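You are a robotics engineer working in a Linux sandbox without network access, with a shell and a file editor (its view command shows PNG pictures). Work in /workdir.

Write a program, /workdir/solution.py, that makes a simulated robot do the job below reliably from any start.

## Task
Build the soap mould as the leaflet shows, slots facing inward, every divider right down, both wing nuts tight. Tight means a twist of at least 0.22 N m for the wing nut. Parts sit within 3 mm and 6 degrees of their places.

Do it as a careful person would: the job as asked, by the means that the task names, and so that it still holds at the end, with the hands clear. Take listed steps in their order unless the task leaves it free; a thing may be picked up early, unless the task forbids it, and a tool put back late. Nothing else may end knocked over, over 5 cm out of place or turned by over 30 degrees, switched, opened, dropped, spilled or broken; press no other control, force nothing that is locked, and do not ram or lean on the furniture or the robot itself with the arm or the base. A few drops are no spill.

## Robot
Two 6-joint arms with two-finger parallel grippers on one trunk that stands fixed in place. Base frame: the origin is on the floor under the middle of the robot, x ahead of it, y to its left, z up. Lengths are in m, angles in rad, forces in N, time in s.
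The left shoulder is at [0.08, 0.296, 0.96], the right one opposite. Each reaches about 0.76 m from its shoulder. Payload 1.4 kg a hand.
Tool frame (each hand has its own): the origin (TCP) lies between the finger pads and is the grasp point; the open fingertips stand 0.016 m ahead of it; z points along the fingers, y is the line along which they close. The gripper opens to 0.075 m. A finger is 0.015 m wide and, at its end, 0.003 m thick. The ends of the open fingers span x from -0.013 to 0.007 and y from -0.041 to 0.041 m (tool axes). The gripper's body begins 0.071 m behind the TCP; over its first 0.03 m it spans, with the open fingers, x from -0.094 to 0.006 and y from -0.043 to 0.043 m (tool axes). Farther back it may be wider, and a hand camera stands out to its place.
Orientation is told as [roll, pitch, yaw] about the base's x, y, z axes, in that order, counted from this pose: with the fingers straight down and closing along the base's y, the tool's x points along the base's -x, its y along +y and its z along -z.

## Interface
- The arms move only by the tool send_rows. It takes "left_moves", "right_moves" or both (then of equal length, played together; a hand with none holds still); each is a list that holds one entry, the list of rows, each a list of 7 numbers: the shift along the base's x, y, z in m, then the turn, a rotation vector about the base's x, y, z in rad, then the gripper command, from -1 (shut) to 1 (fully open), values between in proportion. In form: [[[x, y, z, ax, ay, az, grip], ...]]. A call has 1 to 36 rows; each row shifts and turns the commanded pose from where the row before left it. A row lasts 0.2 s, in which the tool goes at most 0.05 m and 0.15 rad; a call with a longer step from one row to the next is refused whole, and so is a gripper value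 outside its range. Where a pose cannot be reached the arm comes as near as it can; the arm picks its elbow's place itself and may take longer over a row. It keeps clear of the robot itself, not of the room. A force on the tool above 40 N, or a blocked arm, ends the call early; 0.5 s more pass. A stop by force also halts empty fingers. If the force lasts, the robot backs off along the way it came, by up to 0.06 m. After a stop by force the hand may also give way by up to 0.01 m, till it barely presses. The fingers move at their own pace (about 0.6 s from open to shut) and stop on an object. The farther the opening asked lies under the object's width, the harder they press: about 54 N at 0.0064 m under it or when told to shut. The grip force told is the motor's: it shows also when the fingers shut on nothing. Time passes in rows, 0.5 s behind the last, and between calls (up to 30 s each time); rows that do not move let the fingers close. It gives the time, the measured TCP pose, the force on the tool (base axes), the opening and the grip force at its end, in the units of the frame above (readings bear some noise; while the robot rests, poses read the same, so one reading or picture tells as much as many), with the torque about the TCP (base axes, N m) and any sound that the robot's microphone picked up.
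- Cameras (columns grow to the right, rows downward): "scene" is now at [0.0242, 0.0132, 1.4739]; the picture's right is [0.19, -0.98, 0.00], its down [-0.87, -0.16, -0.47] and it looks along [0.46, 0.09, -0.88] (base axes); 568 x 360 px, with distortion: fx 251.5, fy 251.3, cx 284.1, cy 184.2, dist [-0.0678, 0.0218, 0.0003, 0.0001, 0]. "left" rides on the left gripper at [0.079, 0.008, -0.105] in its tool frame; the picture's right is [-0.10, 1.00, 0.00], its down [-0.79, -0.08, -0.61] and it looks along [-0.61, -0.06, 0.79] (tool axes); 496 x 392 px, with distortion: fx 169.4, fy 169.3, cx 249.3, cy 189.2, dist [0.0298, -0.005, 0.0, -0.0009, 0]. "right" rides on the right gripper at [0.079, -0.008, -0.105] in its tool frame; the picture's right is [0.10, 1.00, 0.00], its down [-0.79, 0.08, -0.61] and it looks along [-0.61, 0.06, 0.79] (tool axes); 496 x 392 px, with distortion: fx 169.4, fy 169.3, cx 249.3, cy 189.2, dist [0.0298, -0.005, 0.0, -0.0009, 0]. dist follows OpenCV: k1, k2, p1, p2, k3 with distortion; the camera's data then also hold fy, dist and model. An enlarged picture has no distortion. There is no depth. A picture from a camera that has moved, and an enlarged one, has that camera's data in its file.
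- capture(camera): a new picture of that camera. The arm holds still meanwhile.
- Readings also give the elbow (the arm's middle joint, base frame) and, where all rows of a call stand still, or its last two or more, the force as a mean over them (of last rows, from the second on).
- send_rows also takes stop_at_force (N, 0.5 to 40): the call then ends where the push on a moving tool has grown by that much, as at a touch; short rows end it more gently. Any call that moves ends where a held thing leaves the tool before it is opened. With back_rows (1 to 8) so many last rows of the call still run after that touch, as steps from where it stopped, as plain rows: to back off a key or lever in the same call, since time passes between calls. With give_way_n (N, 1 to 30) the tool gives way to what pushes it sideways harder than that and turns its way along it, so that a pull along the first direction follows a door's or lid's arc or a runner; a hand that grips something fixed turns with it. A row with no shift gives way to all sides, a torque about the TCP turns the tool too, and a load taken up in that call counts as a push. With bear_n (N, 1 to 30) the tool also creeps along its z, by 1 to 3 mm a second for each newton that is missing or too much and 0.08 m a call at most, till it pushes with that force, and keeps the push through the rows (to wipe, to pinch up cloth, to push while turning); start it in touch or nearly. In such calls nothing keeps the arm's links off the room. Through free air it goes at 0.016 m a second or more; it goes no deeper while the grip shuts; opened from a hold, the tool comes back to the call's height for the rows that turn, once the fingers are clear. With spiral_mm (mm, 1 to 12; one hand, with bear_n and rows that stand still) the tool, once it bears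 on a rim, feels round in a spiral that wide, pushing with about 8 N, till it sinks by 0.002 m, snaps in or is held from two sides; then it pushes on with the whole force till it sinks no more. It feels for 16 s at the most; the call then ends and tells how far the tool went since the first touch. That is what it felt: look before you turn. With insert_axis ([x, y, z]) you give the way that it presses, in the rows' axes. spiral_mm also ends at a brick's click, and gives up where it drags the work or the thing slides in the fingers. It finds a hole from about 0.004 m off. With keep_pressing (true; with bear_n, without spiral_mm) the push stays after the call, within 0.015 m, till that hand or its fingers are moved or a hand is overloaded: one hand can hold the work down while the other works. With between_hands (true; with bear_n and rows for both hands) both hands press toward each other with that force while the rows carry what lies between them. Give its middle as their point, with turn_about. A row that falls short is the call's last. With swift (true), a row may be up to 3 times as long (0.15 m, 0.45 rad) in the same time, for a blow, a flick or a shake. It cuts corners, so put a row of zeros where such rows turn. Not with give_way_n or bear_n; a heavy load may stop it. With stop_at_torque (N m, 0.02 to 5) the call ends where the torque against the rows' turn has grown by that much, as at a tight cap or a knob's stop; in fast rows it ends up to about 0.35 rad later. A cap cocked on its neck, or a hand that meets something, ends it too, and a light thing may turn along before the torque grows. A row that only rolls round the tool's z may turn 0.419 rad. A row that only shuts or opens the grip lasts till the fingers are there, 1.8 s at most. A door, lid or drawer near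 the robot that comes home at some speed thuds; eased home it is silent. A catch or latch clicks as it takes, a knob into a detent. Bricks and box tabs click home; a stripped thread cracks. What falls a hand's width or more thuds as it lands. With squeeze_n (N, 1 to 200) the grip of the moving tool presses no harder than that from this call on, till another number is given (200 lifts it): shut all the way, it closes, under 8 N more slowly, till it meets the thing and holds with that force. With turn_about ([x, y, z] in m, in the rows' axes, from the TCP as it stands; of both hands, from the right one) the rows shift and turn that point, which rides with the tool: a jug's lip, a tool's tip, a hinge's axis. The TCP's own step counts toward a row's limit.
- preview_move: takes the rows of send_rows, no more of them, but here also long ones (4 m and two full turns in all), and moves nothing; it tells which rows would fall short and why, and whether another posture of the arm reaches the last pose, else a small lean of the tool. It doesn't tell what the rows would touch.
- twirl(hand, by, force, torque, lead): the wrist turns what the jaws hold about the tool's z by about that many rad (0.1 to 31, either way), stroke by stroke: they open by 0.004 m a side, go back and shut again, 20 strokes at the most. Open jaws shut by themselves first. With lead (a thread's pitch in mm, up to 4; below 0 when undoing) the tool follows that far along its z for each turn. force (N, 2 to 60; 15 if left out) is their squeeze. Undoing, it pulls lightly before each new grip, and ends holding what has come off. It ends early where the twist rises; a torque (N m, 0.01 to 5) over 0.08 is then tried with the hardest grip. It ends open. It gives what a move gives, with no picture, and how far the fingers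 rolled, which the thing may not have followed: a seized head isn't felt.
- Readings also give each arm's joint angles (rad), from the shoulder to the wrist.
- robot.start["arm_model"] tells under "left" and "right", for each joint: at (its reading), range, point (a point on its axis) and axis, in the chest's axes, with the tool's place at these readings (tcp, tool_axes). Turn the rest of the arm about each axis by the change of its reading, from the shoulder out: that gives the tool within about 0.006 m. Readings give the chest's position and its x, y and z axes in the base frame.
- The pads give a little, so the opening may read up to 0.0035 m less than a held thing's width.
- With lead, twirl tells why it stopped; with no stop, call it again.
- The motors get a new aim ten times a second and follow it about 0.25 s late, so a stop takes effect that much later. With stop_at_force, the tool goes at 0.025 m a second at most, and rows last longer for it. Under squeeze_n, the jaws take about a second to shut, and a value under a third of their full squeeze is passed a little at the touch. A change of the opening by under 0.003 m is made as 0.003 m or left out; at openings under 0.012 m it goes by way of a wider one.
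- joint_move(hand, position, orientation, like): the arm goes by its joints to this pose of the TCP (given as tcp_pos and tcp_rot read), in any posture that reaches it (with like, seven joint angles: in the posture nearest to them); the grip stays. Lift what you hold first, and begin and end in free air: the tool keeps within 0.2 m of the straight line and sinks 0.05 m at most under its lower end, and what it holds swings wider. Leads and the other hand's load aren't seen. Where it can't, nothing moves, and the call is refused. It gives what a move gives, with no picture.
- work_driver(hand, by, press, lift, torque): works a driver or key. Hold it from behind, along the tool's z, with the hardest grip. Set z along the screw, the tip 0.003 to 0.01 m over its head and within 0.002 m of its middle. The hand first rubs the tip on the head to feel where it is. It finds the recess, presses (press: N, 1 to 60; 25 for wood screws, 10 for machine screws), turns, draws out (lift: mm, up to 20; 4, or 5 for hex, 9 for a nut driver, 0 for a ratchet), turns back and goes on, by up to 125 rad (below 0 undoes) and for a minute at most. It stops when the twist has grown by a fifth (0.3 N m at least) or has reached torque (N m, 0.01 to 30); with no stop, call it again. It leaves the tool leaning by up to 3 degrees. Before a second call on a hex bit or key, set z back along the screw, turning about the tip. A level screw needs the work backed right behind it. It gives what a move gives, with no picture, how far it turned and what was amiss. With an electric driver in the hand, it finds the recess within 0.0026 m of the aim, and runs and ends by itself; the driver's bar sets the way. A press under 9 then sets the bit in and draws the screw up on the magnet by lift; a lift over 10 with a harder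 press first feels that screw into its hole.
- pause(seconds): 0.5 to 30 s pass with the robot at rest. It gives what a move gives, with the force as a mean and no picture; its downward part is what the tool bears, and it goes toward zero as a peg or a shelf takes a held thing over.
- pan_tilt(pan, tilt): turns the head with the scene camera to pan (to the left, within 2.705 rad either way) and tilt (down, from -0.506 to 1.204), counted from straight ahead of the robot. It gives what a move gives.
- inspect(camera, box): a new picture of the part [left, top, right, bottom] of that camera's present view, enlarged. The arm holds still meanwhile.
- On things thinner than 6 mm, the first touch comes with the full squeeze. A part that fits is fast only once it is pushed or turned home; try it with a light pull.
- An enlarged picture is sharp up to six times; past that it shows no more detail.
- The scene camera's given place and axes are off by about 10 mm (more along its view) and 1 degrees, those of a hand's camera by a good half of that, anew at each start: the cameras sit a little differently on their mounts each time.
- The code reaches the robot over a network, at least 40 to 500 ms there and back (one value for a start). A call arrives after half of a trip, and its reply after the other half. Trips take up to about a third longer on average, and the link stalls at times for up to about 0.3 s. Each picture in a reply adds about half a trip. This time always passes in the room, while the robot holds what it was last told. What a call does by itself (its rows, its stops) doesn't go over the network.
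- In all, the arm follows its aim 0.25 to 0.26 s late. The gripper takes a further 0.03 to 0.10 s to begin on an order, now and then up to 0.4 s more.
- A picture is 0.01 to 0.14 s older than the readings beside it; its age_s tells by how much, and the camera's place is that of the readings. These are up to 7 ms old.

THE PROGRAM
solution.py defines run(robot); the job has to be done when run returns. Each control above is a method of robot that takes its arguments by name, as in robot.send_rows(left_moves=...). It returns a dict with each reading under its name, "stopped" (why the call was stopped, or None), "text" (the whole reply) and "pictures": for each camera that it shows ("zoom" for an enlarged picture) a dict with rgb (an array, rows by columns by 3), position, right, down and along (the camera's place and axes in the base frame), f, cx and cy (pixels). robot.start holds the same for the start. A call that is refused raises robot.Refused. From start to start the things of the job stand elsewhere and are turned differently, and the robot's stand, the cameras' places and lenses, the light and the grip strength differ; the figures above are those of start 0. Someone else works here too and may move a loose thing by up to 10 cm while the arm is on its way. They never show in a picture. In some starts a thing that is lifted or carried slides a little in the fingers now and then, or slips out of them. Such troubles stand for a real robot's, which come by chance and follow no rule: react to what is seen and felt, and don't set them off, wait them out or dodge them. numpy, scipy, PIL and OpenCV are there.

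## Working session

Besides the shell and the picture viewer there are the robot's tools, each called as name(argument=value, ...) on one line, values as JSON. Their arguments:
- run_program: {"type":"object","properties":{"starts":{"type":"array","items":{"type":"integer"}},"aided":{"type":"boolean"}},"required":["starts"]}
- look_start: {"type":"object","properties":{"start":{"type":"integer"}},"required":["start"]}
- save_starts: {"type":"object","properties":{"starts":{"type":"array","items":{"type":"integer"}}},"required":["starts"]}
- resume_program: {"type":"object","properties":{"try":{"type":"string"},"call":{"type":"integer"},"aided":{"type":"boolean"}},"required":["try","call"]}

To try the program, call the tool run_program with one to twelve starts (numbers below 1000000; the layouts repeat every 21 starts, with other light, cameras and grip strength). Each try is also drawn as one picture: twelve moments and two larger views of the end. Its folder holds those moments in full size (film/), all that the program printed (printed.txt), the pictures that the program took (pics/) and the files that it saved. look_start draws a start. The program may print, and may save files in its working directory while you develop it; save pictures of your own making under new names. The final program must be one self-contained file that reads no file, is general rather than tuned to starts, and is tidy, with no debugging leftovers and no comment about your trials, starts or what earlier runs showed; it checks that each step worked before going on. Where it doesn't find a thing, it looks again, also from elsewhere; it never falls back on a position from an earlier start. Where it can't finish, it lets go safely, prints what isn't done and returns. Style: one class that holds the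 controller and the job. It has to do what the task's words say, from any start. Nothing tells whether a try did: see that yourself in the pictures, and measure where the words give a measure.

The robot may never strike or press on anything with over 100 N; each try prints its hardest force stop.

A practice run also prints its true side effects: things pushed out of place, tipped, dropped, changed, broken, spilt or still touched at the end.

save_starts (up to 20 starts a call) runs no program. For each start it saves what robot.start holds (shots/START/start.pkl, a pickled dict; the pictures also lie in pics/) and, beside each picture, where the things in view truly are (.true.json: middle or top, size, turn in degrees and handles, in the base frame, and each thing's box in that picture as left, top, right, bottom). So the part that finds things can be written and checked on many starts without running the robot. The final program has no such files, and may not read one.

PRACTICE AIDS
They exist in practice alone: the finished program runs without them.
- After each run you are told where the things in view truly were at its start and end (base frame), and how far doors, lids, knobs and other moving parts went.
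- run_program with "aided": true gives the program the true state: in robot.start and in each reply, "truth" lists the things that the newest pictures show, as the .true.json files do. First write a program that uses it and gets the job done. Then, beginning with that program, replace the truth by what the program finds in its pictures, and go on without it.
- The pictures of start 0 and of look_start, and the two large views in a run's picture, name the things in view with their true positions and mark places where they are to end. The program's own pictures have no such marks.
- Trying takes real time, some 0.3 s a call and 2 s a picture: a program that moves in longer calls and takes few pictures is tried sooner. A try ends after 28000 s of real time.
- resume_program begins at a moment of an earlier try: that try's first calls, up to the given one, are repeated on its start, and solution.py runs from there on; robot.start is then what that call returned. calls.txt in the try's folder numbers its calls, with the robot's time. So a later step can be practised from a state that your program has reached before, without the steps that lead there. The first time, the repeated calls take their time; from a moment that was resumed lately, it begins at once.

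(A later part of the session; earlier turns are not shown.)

```bash
cd /workdir && cat src/d_parts.py src/g_plan.py src/j_job.py
```

```text
# ------------------------------------------------------------------ the hand and the parts (sizes in mm)

BOTH = (1, -1)
HALF_TURN = level(0, 0, 0, np.pi)


@lru_cache(None)
def jaws(opening):
    """The two fingers, in the tool's frame."""
    cuts = ((16, -4.7, 2.8, 0, 2), (-1, -22.6, 5.6, 0.8, 2.8), (-15, -31, 8.8, 0.8, 2.8), (-28, -39.6, 14.6, 0.8, 2.8),
            (-46, -95, 20, 0.8, 16), (-68, -95, 24, 0.8, 20))
    solids = [np.array([[x, way * (opening / 2 + y), z] for z, far, thick, inner, thin in pair
                        for x, y in ((7, inner), (7, thick), (far, inner), (far, thin))])
              for way in BOTH for pair in zip(cuts, cuts[1:])]
    return make_shape("jaws", GREY, solids, step=2.0)


WRIST = make_shape("wrist", GREY, [box(-94, 6, -52, 52, -101, -68), rod(-44, 36, -240, -101, 8),
                                   box(60, 100, -28, 28, -126, -84), box(6, 80, -14, 14, -130, -100)], step=8.0)

BASE = make_shape("base", DARK, [rod(110 * way, 3.85, 22, 88) for way in BOTH] +
                  [box(-135, 135, -75, 75, 4, 14), box(-135, 135, -46.3, 46.3, 14, 22)] +
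                  [box(-135, 135, 59.7 * way, 75 * way, 14, 22) for way in BOTH] +
                  [box(122.7 * end, 135 * end, 46.3 * way, 59.7 * way, 14, 22) for end in BOTH for way in BOTH],
                  metal=(0, 1))
SIDE = make_shape("long side", LIGHT, [box(-122, 122, -6, 2, 0, 48), box(-122, 122, 2, 6, 0, 8)] +
                  [box(a * way, b * way, 2, 6, 8, 48)
                   for a, b in ((2.7, 41.8), (47.2, 86.3), (97.7, 122)) for way in BOTH])
END = make_shape("short end", LIGHT, [box(-50, 50, -5, 1, 0, 40)] +
                 [box(2.7 * way, 50 * way, 1, 5, 0, 40) for way in BOTH], step=2.0)
SPINE = make_shape("long divider", WHITE, [box(-90, 90, -2, 2, 0, 17.5)] +
                   [box(a * way, b * way, -2, 2, 17.5, 36) for a, b in ((2.7, 41.8), (47.2, 90)) for way in BOTH])
CROSS = make_shape("cross divider", PURPLE, [box(-50, 50, -2, 2, 18.5, 36)] +
                   [upright_plate(((-16, 36), (-14, 54), (14, 54), (16, 36)), 2)] +
                   [box(2.7 * way, 50 * way, -2, 2, 0, 18.5) for way in BOTH], step=2.0)
BAR = make_shape("clamp bar", DARK, [box(-68, 68, -9, 9, 6, 16)] +
                 [box(60 * way, 68 * way, -9, 9, 0, 6) for way in BOTH], rings=[(16, 4.6, 1), (6, 4.6, -1)], step=2.0)
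WING = np.array([(6.2, 2.2), (11.7, 3.7), (18.65, 12.5), (18.1, 18.3), (13.9, 19.3), (6.2, 10.6)])
NUT = make_shape("wing nut", GOLD, [np.vstack([rod(0, 7.5, 0, 9.3), rod(0, 6.75, 10.2, 10.2)[::2]])] +
                 [upright_plate(WING * (way, 1), 1.55) for way in BOTH], rings=[(10.2, 4.3, 1), (0, 4.3, -1)], step=1.2)
BLOCK = make_shape("divider block", LIGHT, [box(-35, 35, -61, 61, 0, 6)] +
                   [box(-35, 35, max(y - 14.3, -61), min(y + 14.3, 61), 6, 14) for y in (-68, -34, 0, 34, 68)])
EASEL = ((-97, 0), (97, 0), (0, 270), (50, 270))
LEAFLET = make_shape("leaflet", WHITE, [np.array([[x, y, z] for x in (-210, 210) for y, z in EASEL])], step=10.0)
FLOOR = make_shape("floor", DARK, [box(-1000, 0, -1500, 1500, -2, -1)], step=500.0)


def look_alikes(shape, frames, yaws, slides=(0,)):
    """Poses of a shape, each turned about its middle by some yaws and slid along its length."""
    return [about(apply(frame, shape.middle), UP * yaw, slide * frame[:3, 0]) @ frame
            for frame, yaw, slide in product(frames, yaws, slides)]


def resting(shape, quarter):
    """The pose of a shape that lies on the origin, rolled by so many quarter turns about its length."""
    frame = pose(axes=turn([quarter * np.pi / 2, 0, 0]))
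    return moved(frame, (*-apply(frame, shape.middle)[:2], -apply(frame, shape.corners)[:, 2].min()))


for kind, quarters in ((BLOCK, [0]), (SIDE, [0, 1, 3]), (END, [0, 1, 3]), (SPINE, [1, 0]), (CROSS, [1, 0]),
                       (BAR, [0, 1, 2]), (NUT, [1, 0, 1.3])):
    kind.rests = [resting(kind, quarter) for quarter in quarters]
    kind.yaws = np.radians([0, 180] if kind.colour == LIGHT else [0])
    kind.slides = np.array([0] if kind in (BLOCK, NUT) else [0, -12, 12, -24, 24, -36, 36]) * MM
NUT.yaws = np.radians([0, 180, *range(30, 180, 30), *range(210, 360, 30)])
BASE.rests, BASE.yaws, BASE.slides = [np.eye(4)], np.zeros(1), np.zeros(1)
WALLS = (SIDE, END)
PLATES = (*WALLS, SPINE, CROSS)
LOOSE = (*PLATES, BAR, NUT)
RACK = [(SPINE, level(0, 0.051, 0.006))] + [(CROSS, level(0, y, 0.006)) for y in (0.017, -0.017, -0.051)]

FIXED = np.full(6, 1e-5)
PLAY = np.array([0.7 * MM, 0.4 * MM, 0.4 * MM, 0.7 * DEG, 0.2 * DEG, 0.2 * DEG])
IN_RACK = PLAY * (4, 1, 1, 3, 1, 1)
ON_THREAD = np.array([0.3 * MM, 0.3 * MM, 0.4 * MM, 0.3 * DEG, 0.3 * DEG, 8 * DEG])
ROCKING = np.array([0.01 * MM, 0.5 * MM, 0.01 * MM, 4 * DEG, 0.01 * DEG, 2 * DEG])
IN_HAND = np.array([1.5 * MM, 0.6 * MM, 0.3 * MM, 0.6 * DEG, 0.2 * DEG, 0.6 * DEG])
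SLIPPED = np.array([4 * MM, 1 * MM, 4 * MM, 1.5 * DEG, 3 * DEG, 1.5 * DEG])
SINKING = np.array([1.5 * MM, 0.6 * MM, 4 * MM, 0.7 * DEG, 2 * DEG, 0.3 * DEG])


def pinches(width, places, tilts, facing=np.eye(3), pad=(1, 16), spare=24, sink=0, squeeze=200):
    """Grasps across a width, with the pad's point (tool x, z) at each of the places (x, y, z, cost) on a part.

    A positive tilt leans the hand toward its camera. The jaws first open wider by spare, and are set down
    deeper by sink, so that they feel the table.
    """
    hands = [facing @ turn(UP * flip) @ turn([0, -tilt * DEG, 0]) for flip in (0, np.pi) for tilt in tilts]
    return [Record(tool=pose(np.multiply(place, MM), axes @ FINGERS_DOWN) @ pose((-pad[0] * MM, 0, -pad[1] * MM)),
                   width=width * MM, opening=(width + spare) * MM, cost=cost, sink=sink * MM, squeeze=squeeze)
            for *place, cost in places for axes in hands]


def both_ways(z, costs):
    return [(x, 0, z, cost) for offset, cost in costs.items() for x in {offset, -offset}]


TILTS = (-30, -20, -10, 0, 10, 20, 30, 38, 45)
SIDE.grasps = pinches(12, both_ways(30, {0: 0, 25: 0, 55: 0.1, 72: 0.5}), TILTS)
END.grasps = pinches(10, both_ways(25, {0: 0, 20: 0.1, 28: 0.2, 38: 0.8}), TILTS)
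SPINE.grasps = pinches(4, both_ways(21, {22: 0, 65: 0.5}), TILTS, spare=20)
CROSS.grasps = pinches(4, both_ways(40, {0: 0}), TILTS, spare=20)
BAR.grasps = pinches(18, both_ways(10, {0: 0, 22: 0.1, 45: 0.8}), TILTS)
BAR.grasps += pinches(18, both_ways(12, {22: 4}), TILTS[-3:])
for kind, width, height, face, offset in ((SIDE, 48, 24, 5, 55), (END, 40, 20, 4, 36), (SPINE, 36, 18, 1, 65),
                                          (CROSS, 36, 18, 1, 38), (BAR, 10, 11, 0, 42)):
    for way in BOTH:  # by its edges, where it has fallen over
        kind.grasps += pinches(width, [(end * offset, way * face, height, 0) for end in BOTH], TILTS,
                               turn([way * np.pi / 2, 0, 0]), spare=22, sink=4 * bool(face))
BAR.grasps += pinches(18, both_ways(14, {42: 0}), [-30], turn([np.pi, 0, 0]))
NUT.grasps = pinches(37, [(0, 0, 14, 0)], range(-130, 131, 5), turn(UP * np.pi / 2),
                     pad=(1, 13), spare=16, sink=4, squeeze=20)
TURNING = pinches(15, [(0, 0, 5.5, 0)], [0], pad=(1, 13), spare=20, sink=4)
NUT.grasps += TURNING
BASE.grasps = [grasp for yaw in range(0, 180, 15)
               for grasp in pinches(8, both_ways(44, {110: 0}), TILTS[2:], turn(UP * yaw * DEG), pad=(0, 5), spare=30)]
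for kind in (SIDE, END, SPINE, CROSS, BAR):
    for grasp in kind.grasps:  # the camera should see the end of the part that lies under it
        x, _, z = apply(inv(grasp.tool), kind.corners).T
        grasp.cost += min(3, 100 * max(0, (x - 0.15 * z).max() - 0.075))

SIDE.seats = [level(0, -0.053, 0.014), level(0, 0.053, 0.014, np.pi)]
END.seats = [level(0.092 * way, 0, 0.022, way * np.pi / 2) for way in BOTH]
SPINE.seats = [level(0, 0, 0.022)]
CROSS.seats = [level(x, 0, 0.022, np.pi / 2) for x in (0.0445, 0, -0.0445)]
BAR.seats = [level(0.11 * way, 0, 0.056, np.pi / 2) for way in BOTH]
NUT.seats = [level(0.11 * way, 0, 0.072) for way in BOTH]
SIDE.drop, END.drop, SPINE.drop, CROSS.drop, BAR.drop, NUT.drop = 0.008, 0.04, 0.04, 0.04, 0.026, 0.016

    # -------------------------------------------------------------- planning

    @staticmethod
    def effort(arm, tools, lift=0.06):
        """How awkward it is to come down on each tool pose; infinite out of reach, or flat over the table."""
        room = np.minimum(inverse(arm.chain, tools)[1], inverse(arm.chain, raised(tools, lift))[1])
        possible = (room > 0.04) & ((tools[..., 2, 2] < -0.42) | (tools[..., 2, 3] > TABLE + 0.12))
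        return np.where(possible, 0.15 / room.clip(0.04, 0.5) + 3 * (1 + tools[..., 2, 2]), np.inf)

    def cheapest(self, arm, tools, extra, openings, things):
        """In each column of a table of tool poses the best one that is in reach and free: its cost and its row."""
        table = self.effort(arm, tools) + extra
        openings = np.broadcast_to(openings, table.shape)
        costs, rows = np.full(table.shape[1], np.inf), np.zeros(table.shape[1], int)
        for column in np.argsort(table.min(0)):
            for row in np.argsort(table[:, column])[:4]:
                if table[row, column] < min(costs[column], costs.min() + 8):
                    room = self.room(self.hand(tools[row, column], openings[row, column]), things, 0.015)
                    cost = table[row, column] + 6 * (1 - room / 0.015) ** 2
                    if room > 1.2 * MM and cost < costs[column]:
                        costs[column], rows[column] = cost, row
        return costs, rows

    @staticmethod
    def lies_low(part):
        return apply(part.pose, part.shape.corners)[:, 2].max() < TABLE + 0.028

    def ways_in(self, part, grasps):
        """The tool poses from which the jaws shut to the grasps, a column for each, with their costs and openings.

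        In all rows but the first the jaws are turned and rolled against the part, which follows them as they shut.
        """
        if part.shape in (NUT, BASE) or part.held is not None:
            most = (0, 0)
        else:
            most = (10, 7) if part.on else (20, 0) if self.lies_low(part) else (50, 35)
        slops, length = SLOPS[(np.abs(SLOPS) <= most).all(1)], part.pose[:3, 0]
        spins = [turn_of(turn(UP * yaw) @ turn(length * roll)) for yaw, roll in slops * DEG]
        if part.shape is NUT:  # the jaws stay level on a nut that has rolled
            spins = [np.cross(length, unit(length * (1, 1, 0)))]
        tools = part.pose @ np.array([grasp.tool for grasp in grasps])
        tools = np.array([[about(apply(tool, (0, 0, 0.01)), spin) @ tool for tool in tools] for spin in spins])
        openings = np.add.outer(np.abs(slops).sum(1) * 0.8 * MM, [grasp.opening for grasp in grasps]).clip(0, WIDE_OPEN)
        lowest = (tools[..., 2, :] @ TIP_ENDS.T).min(-1) - np.abs(tools[..., 2, 1]) * (openings / 2 + 3 * MM)
        tools[..., 2, 3] += (TABLE - lowest).clip(0, 4 * MM)
        costs = np.add.outer(np.abs(slops) @ (1 / 15, 1 / 8) + 2 * slops.any(1), [grasp.cost for grasp in grasps])
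        for tool in self.failed:
            costs += 4 * (norm((tools - tool)[..., :3, :] * (1, 1, 1, 15), axis=(2, 3)) < 0.45)
        return Record(tools=tools, costs=costs, openings=openings)

    def stretch(self, frames):
        """How far each of some places is from the nearer shoulder, seen from above."""
        return cdist(frames[:, :2, 3], [arm.chain.points[0, :2] for arm in self.arms]).min(1)

    def spots(self, part, rests):
        """Free places on the table for a part in the given rests, and a cost for each."""
        blocked = ~self.ground | self.reserved
        for shape, frame in self.things(part):
            blocked |= footprint(apply(frame, shape.corners), 0.025 * (shape is BASE))
        space = space_round(blocked)
        x, y, yaw = (a.ravel() for a in np.meshgrid(np.arange(0.24, 0.57, 0.03), np.arange(-0.54, 0.55, 0.03),
                                                    np.arange(12) * 30 * DEG))
        places = pose(np.c_[x, y, 0 * x + TABLE], turn(np.outer(yaw, UP)))
        length, width = part.shape.high[0], np.ptp(apply(rests[0], part.shape.corners)[:, 1])
        gaps = np.min([space[cells_of(places[:, :3, 3] + along * places[:, :3, 0])]
                       for along in np.linspace(-length, length, 11)], 0) - width / 2
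        costs = (2 * norm(places[:, :2, 3] - part.pose[:2, 3], axis=1) + 30 * (0.05 - gaps).clip(0)
                 + 3 * np.abs(x - 0.38) + 20 * (self.stretch(places) - 0.42).clip(0))
        free = gaps > 0.02
        return np.concatenate([places[free] @ rest for rest in rests]), np.tile(costs[free], len(rests))

    def beside_holder(self, arm, part, tools):
        """If a part is in a hand: which of an arm's tool poses that rules out, as costs, and the holding hand."""
        other = self.other(arm)
        if not other.load:
            return np.inf if arm.load else 0, []
        holding = part.pose @ inv(part.held)
        bones = skeleton(other.chain, inverse(other.chain, holding)[0])
        rooms = np.array([elbow_room(skeleton(arm.chain, posture), bones) for posture in inverse(arm.chain, tools)[0]])
        return np.where((rooms > 0.01) & (tools[:, 2, 2] < -0.6), 0, np.inf), self.hand(holding, other.width)

    def plan(self, part, goals, extra=0.0):
        """Chooses the arm and the grasp that take a part to one of the goals, or else to a handier place, if any do.

        extra is a cost for each arm, goal and grasp.
        """
        grasps, things = part.shape.grasps, self.things(part)
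        tools, ways = np.array([grasp.tool for grasp in grasps]), self.ways_in(part, grasps)
        narrow, prices = [grasp.width + RELEASE for grasp in grasps], [grasp.cost for grasp in grasps]
        picks = [self.cheapest(arm, ways.tools, ways.costs + barred, ways.openings, things + holder)
                 for arm in self.arms for barred, holder in [self.beside_holder(arm, part, ways.tools[0])]]

        def best(frames, puts):
            totals = np.array([pick[0] + put[0] for pick, put in zip(picks, puts)])
            side, column = np.unravel_index(totals.argmin(), totals.shape)
            row, index = picks[side][1][column], puts[side][1][column]
            return Record(cost=totals.min(), arm=self.arms[side], grasp=grasps[column], index=index, goal=frames[index],
                          approach=inv(part.pose) @ ways.tools[row, column], opening=ways.openings[row, column],
                          strain=picks[side][0][column], direct=frames is goals)

        if np.min([pick[0] for pick in picks]) == np.inf:
            return None
        table = goals[:, None] @ tools
        extras = np.broadcast_to(extra, (2, len(goals), len(grasps))) + prices
        puts = [self.cheapest(arm, table, self.effort(arm, table) + more, narrow, things)
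                for arm, more in zip(self.arms, extras)]
        plan = best(goals, puts)
        if plan.cost > 3.5 + np.min(extra) and goals is not IN_THE_AIR:
            on_its_side = part.shape is NUT and part.pose[2, 2] < 0.7
            frames, detours = self.spots(part, NUT.rests[:1] if on_its_side else [np.eye(4)])
            table, detours = frames[:, None, None] @ tools, detours + (6 if part.shape in (SPINE, CROSS) else 2)
            efforts = np.array([self.effort(arm, table[:, 0]) for arm in self.arms])
            bounds = detours + sum((efforts + np.array(legs)[:, :1]).min((0, 2)) for legs in (picks, puts))
            for k in np.argsort(bounds)[:100]:
                if bounds[k] + 0.5 < plan.cost:
                    onward = min(self.cheapest(arm, table[k], put[0] + prices, ways.openings[0], things)[0].min()
                                 for arm, put in zip(self.arms, puts))
                    costs = [np.where(pick[0] < np.inf, detours[k] + onward, np.inf) for pick in picks]
                    stops = [self.cheapest(arm, table[k], cost, narrow, things) for arm, cost in zip(self.arms, costs)]
                    plan = min(plan, best(frames[k:k + 1], stops), key=lambda entry: entry.cost)
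        DEBUG('plan', part.shape.name, np.array([best(goals, puts).cost, plan.cost, plan.strain]), plan.arm.side, 'slop', dev(inv(plan.grasp.tool) @ plan.approach)[3:].round(), 'tip', plan.grasp.tool[:3, 3] * 1e3,
              'tilt', [round(np.arcsin(-(T @ plan.grasp.tool)[2, 0]) / DEG) for T in (part.pose, plan.goal)], 'to', plan.goal[:3, 3] * 1e3, round(yaw_of(plan.goal) / DEG))
        return plan if plan.cost < np.inf else None

    # -------------------------------------------------------------- the whole job

    def free_hands(self):
        """Empties both hands and folds the arms. A part that is still well held is set down first."""
        for arm in self.arms:
            if arm.load and (arm.load.on or arm.width < arm.grasped - 2 * MM):
                self.drop_load(arm)
            if self.tool(arm)[2, 3] < TABLE + 0.12:
                if not arm.load:
                    self.release(arm, min(arm.width + RELEASE, WIDE_OPEN))
                self.withdraw(arm)
        for arm in self.arms:
            if arm.load:
                self.lay_down(arm)
        for arm in self.arms:
            self.rest(arm)

    def recover(self):
        """Finds out anew where everything is."""
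        self.free_hands()
        for part in self.parts:
            part.lost = part.shape is not LEAFLET
        self.search_table(self.survey())
        if self.base.done and not any(part.shape is BAR for part in self.group(self.base)):
            self.base.done = norm(apply(self.base.pose - self.workplace, BASE.corners), axis=1).max() < 0.04

    def work(self):
        """Goes through the leaflet's steps from wherever the job stands."""
        if self.parts:
            self.recover()
        else:
            self.take_stock()
        SAVE(self, 'stock')
        if not self.base.done:
            self.bring_base()
            SAVE(self, 'base')
        for shape in LOOSE:
            while left := [part for part in self.parts if part.shape is shape and not part.done]:
                part = max(left, key=lambda each: (each.on is self.base, not each.on,
                                                   norm(self.nearer_arm(each)[1]) * (1 if each.on else -1)))
                (self.fasten if shape is NUT else self.fit_in)(part)
                SAVE(self, shape.name)

    def build(self):
        """Works until the job is done, or until several setbacks in a row have brought it no further."""
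        progress = []
        while len(progress) < PATIENCE or max(progress[1 - PATIENCE:]) > max(progress[:1 - PATIENCE]):
            try:
                self.work()
                break
            except Exception as trouble:
                print(f"Setback: {trouble}.")
                progress.append(sum(part.done for part in self.parts))
                TROUBLE(self)
        self.finish()

    def finish(self):
        """Lets go of everything, and tells how the job stands."""
        for _ in range(3):
            with suppress(Exception):
                self.free_hands()
                break
        left = [part.shape.name for part in self.parts if part.shape in LOOSE and not part.done]
        if left or not self.parts:
            print(f"Not done: {', '.join(left) or 'the whole mould'}.")
        else:
            print("The mould is built.")
```

```bash
cd /workdir && cat src/d_plan.py src/f_find.py; cat st.py dm.py
```

```text
# ------------------------------------------------------------------ finding things on the table

CELL = 2 * MM
CORNER = np.array([0.1, -0.7])
CELLS = (700, 420)
LAYER, LAYERS = 4 * MM, 18
STEADY = np.diag([2 * MM] * 3 + [0.3 * DEG] * 3) ** 2
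ROUGH = np.diag([20 * MM] * 3 + [3.5 * DEG] * 3) ** 2


def map_to_view(view, camera, height):
    """The homography from a level map over the table, whose rows run along x and columns along y, to a view."""
    plane = inv(camera)[:3] @ [[0, CELL, CORNER[0]], [CELL, 0, CORNER[1]], [0, 0, TABLE + height], [0, 0, 1]]
    return np.array([[view.f, 0, view.centre[0]], [0, view.f, view.centre[1]], [0, 0, 1]]) @ plane


def from_above(view, camera, image, height):
    """A picture of a view laid on a level map."""
    mapping = map_to_view(view, camera, height)
    laid = cv2.warpPerspective(image, mapping, CELLS, flags=cv2.INTER_NEAREST | cv2.WARP_INVERSE_MAP)
    depth = np.add.outer(mapping[2, 1] * np.arange(CELLS[1]), mapping[2, 0] * np.arange(CELLS[0]) + mapping[2, 2])
    return laid * (depth > 0.02)


def disc(diameter):
    size = 2 * round(diameter / CELL / 2) + 1
    return cv2.getStructuringElement(cv2.MORPH_ELLIPSE, (size, size))


def patches(mask):
    """The connected patches of a map, the largest first: their cells' places, and the rectangle round them."""
    count, labels, stats, _ = cv2.connectedComponentsWithStats(mask.astype(np.uint8))
    for index in 1 + np.argsort(-stats[1:, cv2.CC_STAT_AREA]):
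        points = np.argwhere(labels == index) * CELL + CORNER
        centre, (length, width), angle = cv2.minAreaRect(points.astype(np.float32))
        yield Record(points=points, centre=centre, length=max(length, width) + CELL, width=min(length, width) + CELL,
                     yaw=angle * DEG + (np.pi / 2 if width > length else 0))


def spot_base(view, camera):
    """The base as a body posed in the camera's frame, or None."""
    labels = from_above(view, camera, view.labels, 18 * MM)
    wood = cv2.morphologyEx((labels & DARK > 0).astype(np.uint8), cv2.MORPH_CLOSE, disc(8 * MM))
    for patch in patches(cv2.morphologyEx(wood, cv2.MORPH_OPEN, disc(0.05))):
        if 0.2 < patch.length < 0.36 and 0.09 < patch.width < 0.22:
            body = Record(shape=BASE, pose=inv(camera) @ level(*patch.centre, TABLE, patch.yaw), held=True,
                          slack=np.repeat([0.02, 0.06], 3))
            fit([view], np.eye(4), ROUGH, [body], reaches=(36, 24, 16, 10, 6, 4, 3, 2))
            if body.match > 0.8 and body.support > 300:
                return body
    return None


def cells_of(points):
    """Row and column in the map of each point."""
    return tuple(((points[..., :2] - CORNER) / CELL).round().astype(int).clip(0, np.array(CELLS[::-1]) - 1).T)


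def footprint(points, margin=0.0):
    """The map's cells that lie under the hull of some points, or within a margin of it."""
    mask = np.zeros(CELLS[::-1], np.uint8)
    rows, columns = cells_of(points)
    cv2.fillConvexPoly(mask, cv2.convexHull(np.c_[columns, rows].astype(np.int32)), 1)
    return cv2.dilate(mask, disc(2 * margin)) > 0


def space_round(blocked):
    """How far each cell of a map is from the blocked ones; negative among them."""
    outside, inside = (cv2.distanceTransform(mask.astype(np.uint8), cv2.DIST_L2, 5) for mask in (~blocked, blocked))
    return (outside - inside) * CELL


def evidence(view, camera, known, top):
    """The labels of a view that speak for or against something new on the table, and their weight over the map.

    What it shows of the known things is left out. Beside the table top it only tells where the floor (GREY) is seen.
    """
    masks = {colour: view.labels & colour for colour in COLOURS if colour != GREY}
    masks[GREEN] = cv2.erode(masks[GREEN], np.ones((3, 3)))
    masks[LIGHT] = cv2.morphologyEx(masks[LIGHT], cv2.MORPH_OPEN, np.ones((3, 3)))
    masks[GOLD] = cv2.dilate(masks[GOLD], np.ones((3, 3)))
    labels = sum(masks.values())
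    if top is not None:
        ground = cv2.warpPerspective(top.astype(np.uint8), map_to_view(view, camera, 0), tuple(view.size))
        labels = np.where(ground, labels, labels & GREEN | (labels & DARK > 0) * np.uint8(GREY))
    for thing in known:
        hidden = cv2.dilate(silhouette(view, thing.shape, inv(camera) @ thing.pose), np.ones((5, 5)))
        labels[hidden > 0] &= ~np.uint8(thing.shape.colour | GOLD)
    away = np.indices(CELLS[::-1]).T * CELL + CORNER - camera[:2, 3]
    return labels, ((np.square(away).sum(2).T + (camera[2, 3] - TABLE) ** 2) ** -2).astype(np.float32, order="C")


def carve(shots, known=(), top=None):
    """For each colour, how sure it is that a place over the table has it: a stack of maps, one for each LAYER.

    shots are (view, camera) pairs.
    """
    labelled = [evidence(*shot, known, top) for shot in shots]
    shares = {colour: np.zeros((LAYERS, *CELLS[::-1]), np.float16) for colour in COLOURS[2:]}
    for layer in reversed(range(LAYERS)):
        votes = {colour: np.zeros(CELLS[::-1], np.float32) for colour in COLOURS}
        for shot, (labels, weight) in zip(shots, labelled):
            laid = from_above(*shot, labels, layer * LAYER)
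            for colour, count in votes.items():
                cv2.accumulate(weight, count, laid & colour)
        seen = sum(votes.values()) - votes[GREY] + 1e-6
        for colour, share in shares.items():
            against = votes[GREEN] + votes[GREY] * (colour != DARK)
            share[layer] = votes[colour] / (0.7 * votes[colour] + 0.3 * seen + 3 * against)
    return shares | {GREEN: [votes[GREEN] / seen]}


def search(shares, members, allowed, yaws):
    """The place on the table where a group of (shape, pose) fills the carved colours best, and its score."""
    probes = []
    for shape, frame in members:
        chosen = np.flatnonzero(shape.convex & ~shape.round & ~shape.metal & (shape.at[:, 2] < 0.06))
        chosen = chosen[np.linspace(0, len(chosen) - 1, 60 // len(members) + 10).astype(int)]
        for reach, worth in ((-1.5 * MM, 1), (7 * MM, -1)):
            probes.append((shares[shape.colour], apply(frame, shape.at[chosen] + reach * shape.out[chosen]),
                           worth / len(chosen) / len(members)))

    def scores(cells, yaw):
        total = 0
        for share, points, worth in probes:
            offsets = (points @ turn(UP * yaw).T / (CELL, CELL, LAYER)).round().astype(int)
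            index = offsets[:, 2].clip(0, LAYERS - 1) * share[0].size + offsets[:, 0] * CELLS[0] + offsets[:, 1]
            values = share.take(np.add.outer(cells @ (CELLS[0], 1), index), mode="clip")
            total += worth * values.sum(1, dtype=np.float32)
        return total

    def best(cells, angles):
        table = np.array([scores(cells, yaw) for yaw in angles])
        row, column = np.unravel_index(table.argmax(), table.shape)
        return table.max(), cells[column], angles[row]

    cells = 2 * np.argwhere(allowed[::2, ::2])
    if not len(cells):
        return 0, np.eye(4)
    _, cell, yaw = best(cells, yaws)
    score, cell, yaw = best(cell + np.argwhere(np.ones((7, 7))) - 3, yaw + np.arange(-6, 7) * DEG)
    return score, level(*(cell * CELL + CORNER), TABLE, yaw)


def map_table(shots):
    """The poses of the table's near right corner, a little inside of it, and of the leaflet.

    The other edges cannot be told from the green walls.
    """
    shares = carve(shots)
    green = cv2.morphologyEx((shares[GREEN][0] > 0.6).astype(np.uint8), cv2.MORPH_OPEN, disc(0.02))
    points = next(patches(green)).points
    edge = points[np.unique(points[:, 1], return_index=True)[1]]
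    slope, middle = siegelslopes(*edge[(edge[:, 1] > -0.45) & (edge[:, 1] < 0.3)].T)
    corner = level(middle, 0, TABLE, -slope)
    x, y, _ = apply(inv(corner), np.c_[points, np.full(len(points), TABLE)]).T
    right = np.median([y[np.abs(x - row) < CELL].min() for row in np.arange(0.03, 0.2, 0.01)])
    corner = corner @ pose((0.008, right + 0.008, 0))
    behind, bare = footprint(box(0.6, 1, -0.4, 0.4, 0, 0)), cv2.blur(shares[GREEN][0], (200, 30))
    behind &= bare < bare[behind].min() + 0.1
    behind[::4] = behind[:, ::4] = False
    return corner, search(shares, [(LEAFLET, np.eye(4))], behind, np.arange(-120, -59, 4) * DEG)[1]


def locate(shares, group, free):
    """Moves a group of parts, which keep their places to each other, to its likeliest place among the free cells.

    Its first part is given guesses at how it lies there. Says whether there is such a place.
    """
    first, last = group[0], group[-1].shape
    layouts = [[rest @ inv(first.pose) @ part.pose for part in group] for rest in first.shape.rests]
    steps = 10 if len(group) > 1 and first.pose[2, 3] else 45  # a group that was seen before keeps its heading
    yaws = yaw_of(first.pose) + np.arange(-steps, steps) * 4 * DEG

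    def guess(frames, cells):
        """Tries the places where the last member's middle may be."""
        middle = apply(frames[-1], last.middle)
        members = [(part.shape, pose(middle * (-1, -1, 0)) @ frame) for part, frame in zip(group, frames)]
        layer = 3 if last is BASE else min(round(middle[2] / LAYER), LAYERS - 1)
        score, place = search(shares, members, cells & (shares[last.colour][layer] > 0.35), yaws)
        return score + 0.1 * (frames is layouts[0]), place @ members[0][1]

    score, place = max((guess(frames, free) for frames in layouts), key=lambda entry: entry[0])
    if score < 0.18:
        return False
    near = free & footprint(apply(place, first.shape.middle)[None], 0.04)
    others = [guess(frames, near) for frames in layouts] if len(group) == 1 else [(score, place)]
    change = place @ inv(first.pose)
    for part in group:
        part.pose = change @ part.pose
    first.guesses = [frame for value, frame in others if value > 0.12]
    DEBUG('located', first.shape.name, np.array([v for v, _ in others]), place[:3, 3] * 1e3, round(yaw_of(place) / DEG))
    return True

    def add_part(self, shape, frame=np.eye(4), on=None, lost=True):
        """on is the part that carries this one; guesses are the poses it may have until it has been examined.

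        Its haunt is the carrier and the place there that it last came out of or was about to go into.
        """
        part = Record(number=len(self.parts), shape=shape, pose=frame, on=on, lost=lost,
                      held=None, guesses=[], haunt=None, done=False)
        self.parts.append(part)
        return part

    def group(self, part):
        """The part that stands on the table under this one, or itself, followed by all that it carries."""
        root = part.on or part
        return [root] + [other for other in self.parts if other.on is root]

    def take_stock(self):
        """Calibrates the arms and finds everything on the table."""
        shots = self.survey()
        base = self.calibrate(shots)
        corner, leaflet = map_table([(shot.view, self.camera_of(shot)) for shot in shots])
        DEBUG('edge', corner[:2, 3] * 1e3, yaw_of(corner) / DEG, 'leaflet', leaflet[:2, 3] * 1e3, yaw_of(leaflet) / DEG)
        self.floor = (FLOOR, corner)
        self.top = footprint(apply(corner, box(0, 1, 0, TABLE_WIDTH, 0, 0)))
        self.ground = self.top & footprint(box(0, 0.8, -ASIDE, ASIDE, 0, 0))
        self.ground &= ~footprint(apply(leaflet, box(-0.21, 0.21, -0.095, 0.4, 0, 0)))
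        self.add_part(LEAFLET, leaflet, lost=False)
        self.base, self.block = self.add_part(BASE, base, lost=False), self.add_part(BLOCK)
        for shape, frame in RACK:
            self.add_part(shape, frame, self.block)
        for shape in (SIDE, SIDE, BAR, BAR, END, END, NUT, NUT):
            self.add_part(shape)
        self.search_table(shots)

    def search_table(self, shots):
        """Finds the lost parts, each from the shots and then from close by."""
        for part in self.parts:
            if part.lost and not part.on:
                if not (self.in_haunt(part) or self.track_down(part, shots) or self.group(part) == [self.block]):
                    raise Setback(f"a {part.shape.name} is nowhere to be seen")
                for member in self.group(part):
                    member.lost = False

    def in_haunt(self, part):
        """Whether a part that was lost has dropped into its haunt."""
        if part.haunt:
            (part.on, place), part.haunt, before = part.haunt, None, part.pose
            part.pose, part.guesses = part.on.pose @ place, []
            if not any(self.look(self.go_and_see(part, aside), part) for aside in (0, 50 * DEG)):
                part.on, part.pose = None, before
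        return part.on

    def track_down(self, part, shots):
        """Searches the table for a part, with more shots from other places each time that it is not found."""
        known = [thing for thing in self.parts if not thing.lost]
        taken = np.any([footprint(apply(thing.pose, thing.shape.corners)) for thing in known], 0)
        free, misses = self.ground & ~cv2.dilate(taken.astype(np.uint8), disc(16 * MM)).astype(bool), 0
        for x in (None, None, 0.4, 0.62, 0.5):
            if x == 0.4:
                shots[:] = self.survey()
            for arm, y in product(self.arms if x else [], (0.45, 0.25, 0.05)):
                self.travel(arm, self.vantages(arm, np.array([x, y * arm.outward[0], TABLE]), 0.32)[0])
                shots.append(self.shoot(arm))
            shares = carve([(shot.view, self.camera_of(shot)) for shot in shots], known, self.top)
            if locate(shares, self.group(part), free & (misses < 2)):
                middle = apply(part.pose, part.shape.middle)
                if self.examine(part) and not taken[cells_of(apply(part.pose, part.shape.middle))]:
                    return True
                misses = misses + footprint(middle[None], 0.03)
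                shots += [self.shoot(arm) for arm in self.arms if not arm.resting]
        return False

    def body(self, part):
        slack = IN_RACK if part.on is self.block else PLAY if part.on else FIXED if part.held is None else SLIPPED
        if part.shape is NUT:
            slack = ON_THREAD if part.on else FIXED if part.pose[2, 2] > 0.7 else ROCKING
        return Record(shape=part.shape, pose=part.pose, held=False, slack=slack)

    def match(self, arm, views, group, doubt, reaches):
        """Fits a group of parts, which may have shifted on the table, and the hand's load to some views."""
        camera, centre = self.camera(arm), apply(group[0].pose, group[0].shape.middle)
        shifts = np.c_[np.eye(6)[:, :2] * doubt[0], np.r_[np.cross(UP, camera[:3, 3] - centre), UP] * doubt[1]]
        bodies = [self.body(part) for part in group]
        if arm.load:
            bodies.append(Record(shape=arm.load.shape, pose=inv(arm.mount) @ arm.load.held, held=True, slack=IN_HAND))
        left_out = [part for part in self.parts if part.lost] + [self.parts[part.number] for part in group]
        near = [thing for thing in self.things(*left_out) if norm(thing[1][:3, 3] - centre) < 0.25]
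        hands = [self.hand(self.tool(each), each.width)[0] for each in self.arms]
        covers = [(shape, inv(camera) @ frame) for shape, frame in near + hands + [self.floor]]
        result = fit(views, camera, arm.doubt + shifts @ shifts.T, bodies, covers, reaches)
        change = camera @ inv(result.camera)
        result.shift = about(centre, UP * turn_of(change), (apply(change, centre) - centre) * (1, 1, 0))
        result.fix, result.bodies = result.shift @ inv(change), bodies
        return result

    def accept(self, arm, group, result):
        """Takes a match for true: what is level in it goes to the parts, the rest corrects the arm."""
        for part, body in zip(group, result.bodies):
            part.pose = result.shift @ body.pose
        arm.fix = result.fix @ arm.fix
        if arm.load:
            arm.load.held = arm.mount @ result.bodies[-1].pose

    def look(self, arm, part, *spots, doubt=(4 * MM, 1.5 * DEG)):
        """Measures a part that is about where it was, with its group and the load. Says whether it was there.

        Each of the spots, which are sets of points, gets an enlarged picture.
        """
        group, views = self.group(part), []
        for points in spots or [apply(part.pose, part.shape.at)]:
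            points = apply(inv(self.camera(arm)), points)
            spread = doubt[0] / np.median(norm(points, axis=1))
            views.append(self.picture(arm, points, 6 + 2 * spread * arm.lens.f))
        result = self.match(arm, views, group, doubt, narrowing(2.5 * spread * views[-1].f))
        REPORT(self, arm, 'look', part, result)
        own = [body for body, member in zip(result.bodies, group) if part in (member, member.on)]
        if not (made_out(own) or made_out(result.bodies[:len(group)]) and own[0].support > 0.45 * own[0].edges):
            return None
        self.accept(arm, group, result)
        return result

    def nearer_arm(self, part):
        """The arm that is nearer to a part, and the level way from its shoulder to the part's middle."""
        ways = [(apply(part.pose, part.shape.middle) - arm.chain.points[0]) * (1, 1, 0) for arm in self.arms]
        return min(zip(self.arms, ways), key=lambda entry: norm(entry[1]))

    def go_and_see(self, part, aside):
        """Brings the nearer hand's camera over a part, facing it if it is a plate. Returns that arm."""
        arm, way = self.nearer_arm(part)
        arm.fix, arm.opening = np.eye(4), WIDE_OPEN
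        if part.shape in PLATES:
            aside += wrap(yaw_of(part.pose) + np.pi / 2 - np.arctan2(way[1], way[0]), np.pi).clip(-1, 1)
        point = apply(part.pose, part.shape.middle)
        for posture in self.vantages(arm, point, 0.2 + 0.3 * part.shape.high[0], aside, 25 * DEG):
            tool = forward(arm.chain, posture)
            if tool[2, 3] > TABLE + 0.09 and self.room(self.hand(tool, WIDE_OPEN), self.things()) >= 0.03:
                self.travel(arm, posture)
                return arm
        raise Setback(f"there is no place to look at the {part.shape.name} from")

    def choose(self, arm, part, guesses, margin):
        """Takes a picture, and accepts the guess at a part's pose that fits it best when moved by up to a margin.

        Returns the scores and poses of all, the best first, or none if the part is not there.
        """
        group = self.group(part)
        layout = [inv(part.pose) @ member.pose for member in group]
        points = np.vstack([apply(inv(self.camera(arm)) @ guess @ place, member.shape.at)
                            for guess in guesses for member, place in zip(group, layout)])
        spread = margin / np.median(norm(points, axis=1))
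        view, results = self.picture(arm, points, 6 + spread * arm.lens.f), []
        for guess in guesses:
            trial = [Record(**vars(member) | dict(pose=guess @ place)) for member, place in zip(group, layout)]
            results.append(self.match(arm, [view], trial, (margin / 2, 8 * margin), narrowing(spread * view.f)))
        results.sort(key=lambda result: -result.tally[4])
        DEBUG('  scores', np.array([result.tally[4] for result in results[:8]]).round())
        REPORT(self, arm, 'choose', part, results[0])
        if not made_out(results[0].bodies):
            return []
        self.accept(arm, group, results[0])
        return [(result.tally[4], result.shift @ result.bodies[0].pose) for result in results]

    def examine(self, part):
        """Settles from close by how a part lies, out of its guesses and their look-alikes. Says whether it is there.

        A slotted wall is looked at until it is clear which way its slots face.
        """
        shape, verdicts = part.shape, []
        for aside in (0, 45 * DEG, -45 * DEG):
            arm = self.go_and_see(part, aside)
            ranking = self.choose(arm, part, look_alikes(shape, part.guesses or [part.pose], shape.yaws), 0.02)
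            best = look_alikes(shape, [frame for _, frame in ranking[:2]], shape.yaws[:2], shape.slides)
            if best and (ranking := self.choose(arm, part, best, 0.007)):
                rivals = [score for score, frame in ranking if shape in WALLS and frame[:3, 1] @ part.pose[:3, 1] < 0.5
                          or shape is SIDE and frame[:3, 2] @ part.pose[:3, 2] < 0.5]
                verdicts.append((ranking[0][0] - max(rivals, default=-np.inf), part.pose))
                DEBUG('  lead', verdicts[-1][0])
                if verdicts[-1][0] > CLEAR_LEAD:
                    break
        if verdicts:
            part.pose, part.guesses = max(verdicts, key=lambda verdict: verdict[0])[1], []
        return bool(verdicts)

    def make_sure(self, part):
        """Examines a part, or what carries it, if that is only guessed at."""
        root = self.group(part)[0]
        if root.guesses and not self.examine(root):
            raise Setback(f"the {root.shape.name} is not where it seemed to be")
"""load a saved state offline: m=load(run,start,call)"""
import solution as S, numpy as np
from solution import *
def load(run,start,call):
    m=MouldBuilder.__new__(MouldBuilder); d,_=S._U(open(f'/workdir/runs/{run:03d}_start{start}/state{call}.pkl','rb')).load(); vars(m).update(d); S.PATCH(m); return m
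import glob,json,pickle,cv2
def pic(f):
    d=json.load(open(f[:-4]+'.json')); d['rgb']=cv2.imread(f)[...,::-1].copy(); return d
def wides(run,start):
    """list of the wide pictures of a run: (file, side, call)"""
    fs=sorted(glob.glob(f'/workdir/runs/{run:03d}_start{start}/pics/*_left.png')+glob.glob(f'/workdir/runs/{run:03d}_start{start}/pics/*_right.png'),key=lambda f:int(f.split('/')[-1].split('_')[0]))
    fs=[f for f in fs if int(f.split('/')[-1].split('_')[0])>0]
    calls=[int(l.split()[0]) for l in open(f'/workdir/runs/{run:03d}_start{start}/calls.txt') if l.strip().endswith('capture')]
    return [(f,f[:-4].split('_')[-1],c) for f,c in zip(fs[len(fs)-len(calls):],calls)]
NOM={}
def shots_of(m,run,start,c0,c1):
    out=[]
    for f,side,c in wides(run,start):
        if c0<=c<=c1:
            arm=m.arms[side=='right']
            if side not in NOM:
                s=pickle.load(open('/workdir/shots/0/start.pkl','rb')); NOM[side]=inv(MouldBuilder.read_pose(s,side))@make_view(s['pictures'][side],TABLE_GREEN).stated
            v=make_view(pic(f),arm.table); out.append(Record(arm=arm,angles=inverse(arm.chain,v.stated@inv(NOM[side]))[0],view=v))
    return out
"""montage over runs: python3 dm.py scale cols run:start:id ..."""
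import sys,cv2,numpy as np
sc=float(sys.argv[1]); cols=int(sys.argv[2]); ims=[]
for a in sys.argv[3:]:
    r,s,*ks=a.split(':')
    ims+=[cv2.resize(cv2.imread(f'runs/{int(r):03d}_start{s}/dbg/{int(k):03d}.jpg'),None,fx=sc,fy=sc,interpolation=cv2.INTER_AREA if sc<1 else cv2.INTER_CUBIC) for k in ks]
cols=min(cols,len(ims)); h=max(i.shape[0] for i in ims);w=max(i.shape[1] for i in ims); W=np.zeros((h*((len(ims)+cols-1)//cols),w*cols,3),np.uint8)
for k,i in enumerate(ims): W[(k//cols)*h:(k//cols)*h+i.shape[0],(k%cols)*w:(k%cols)*w+i.shape[1]]=i
cv2.imwrite('v/m.png',W); print(W.shape)
```

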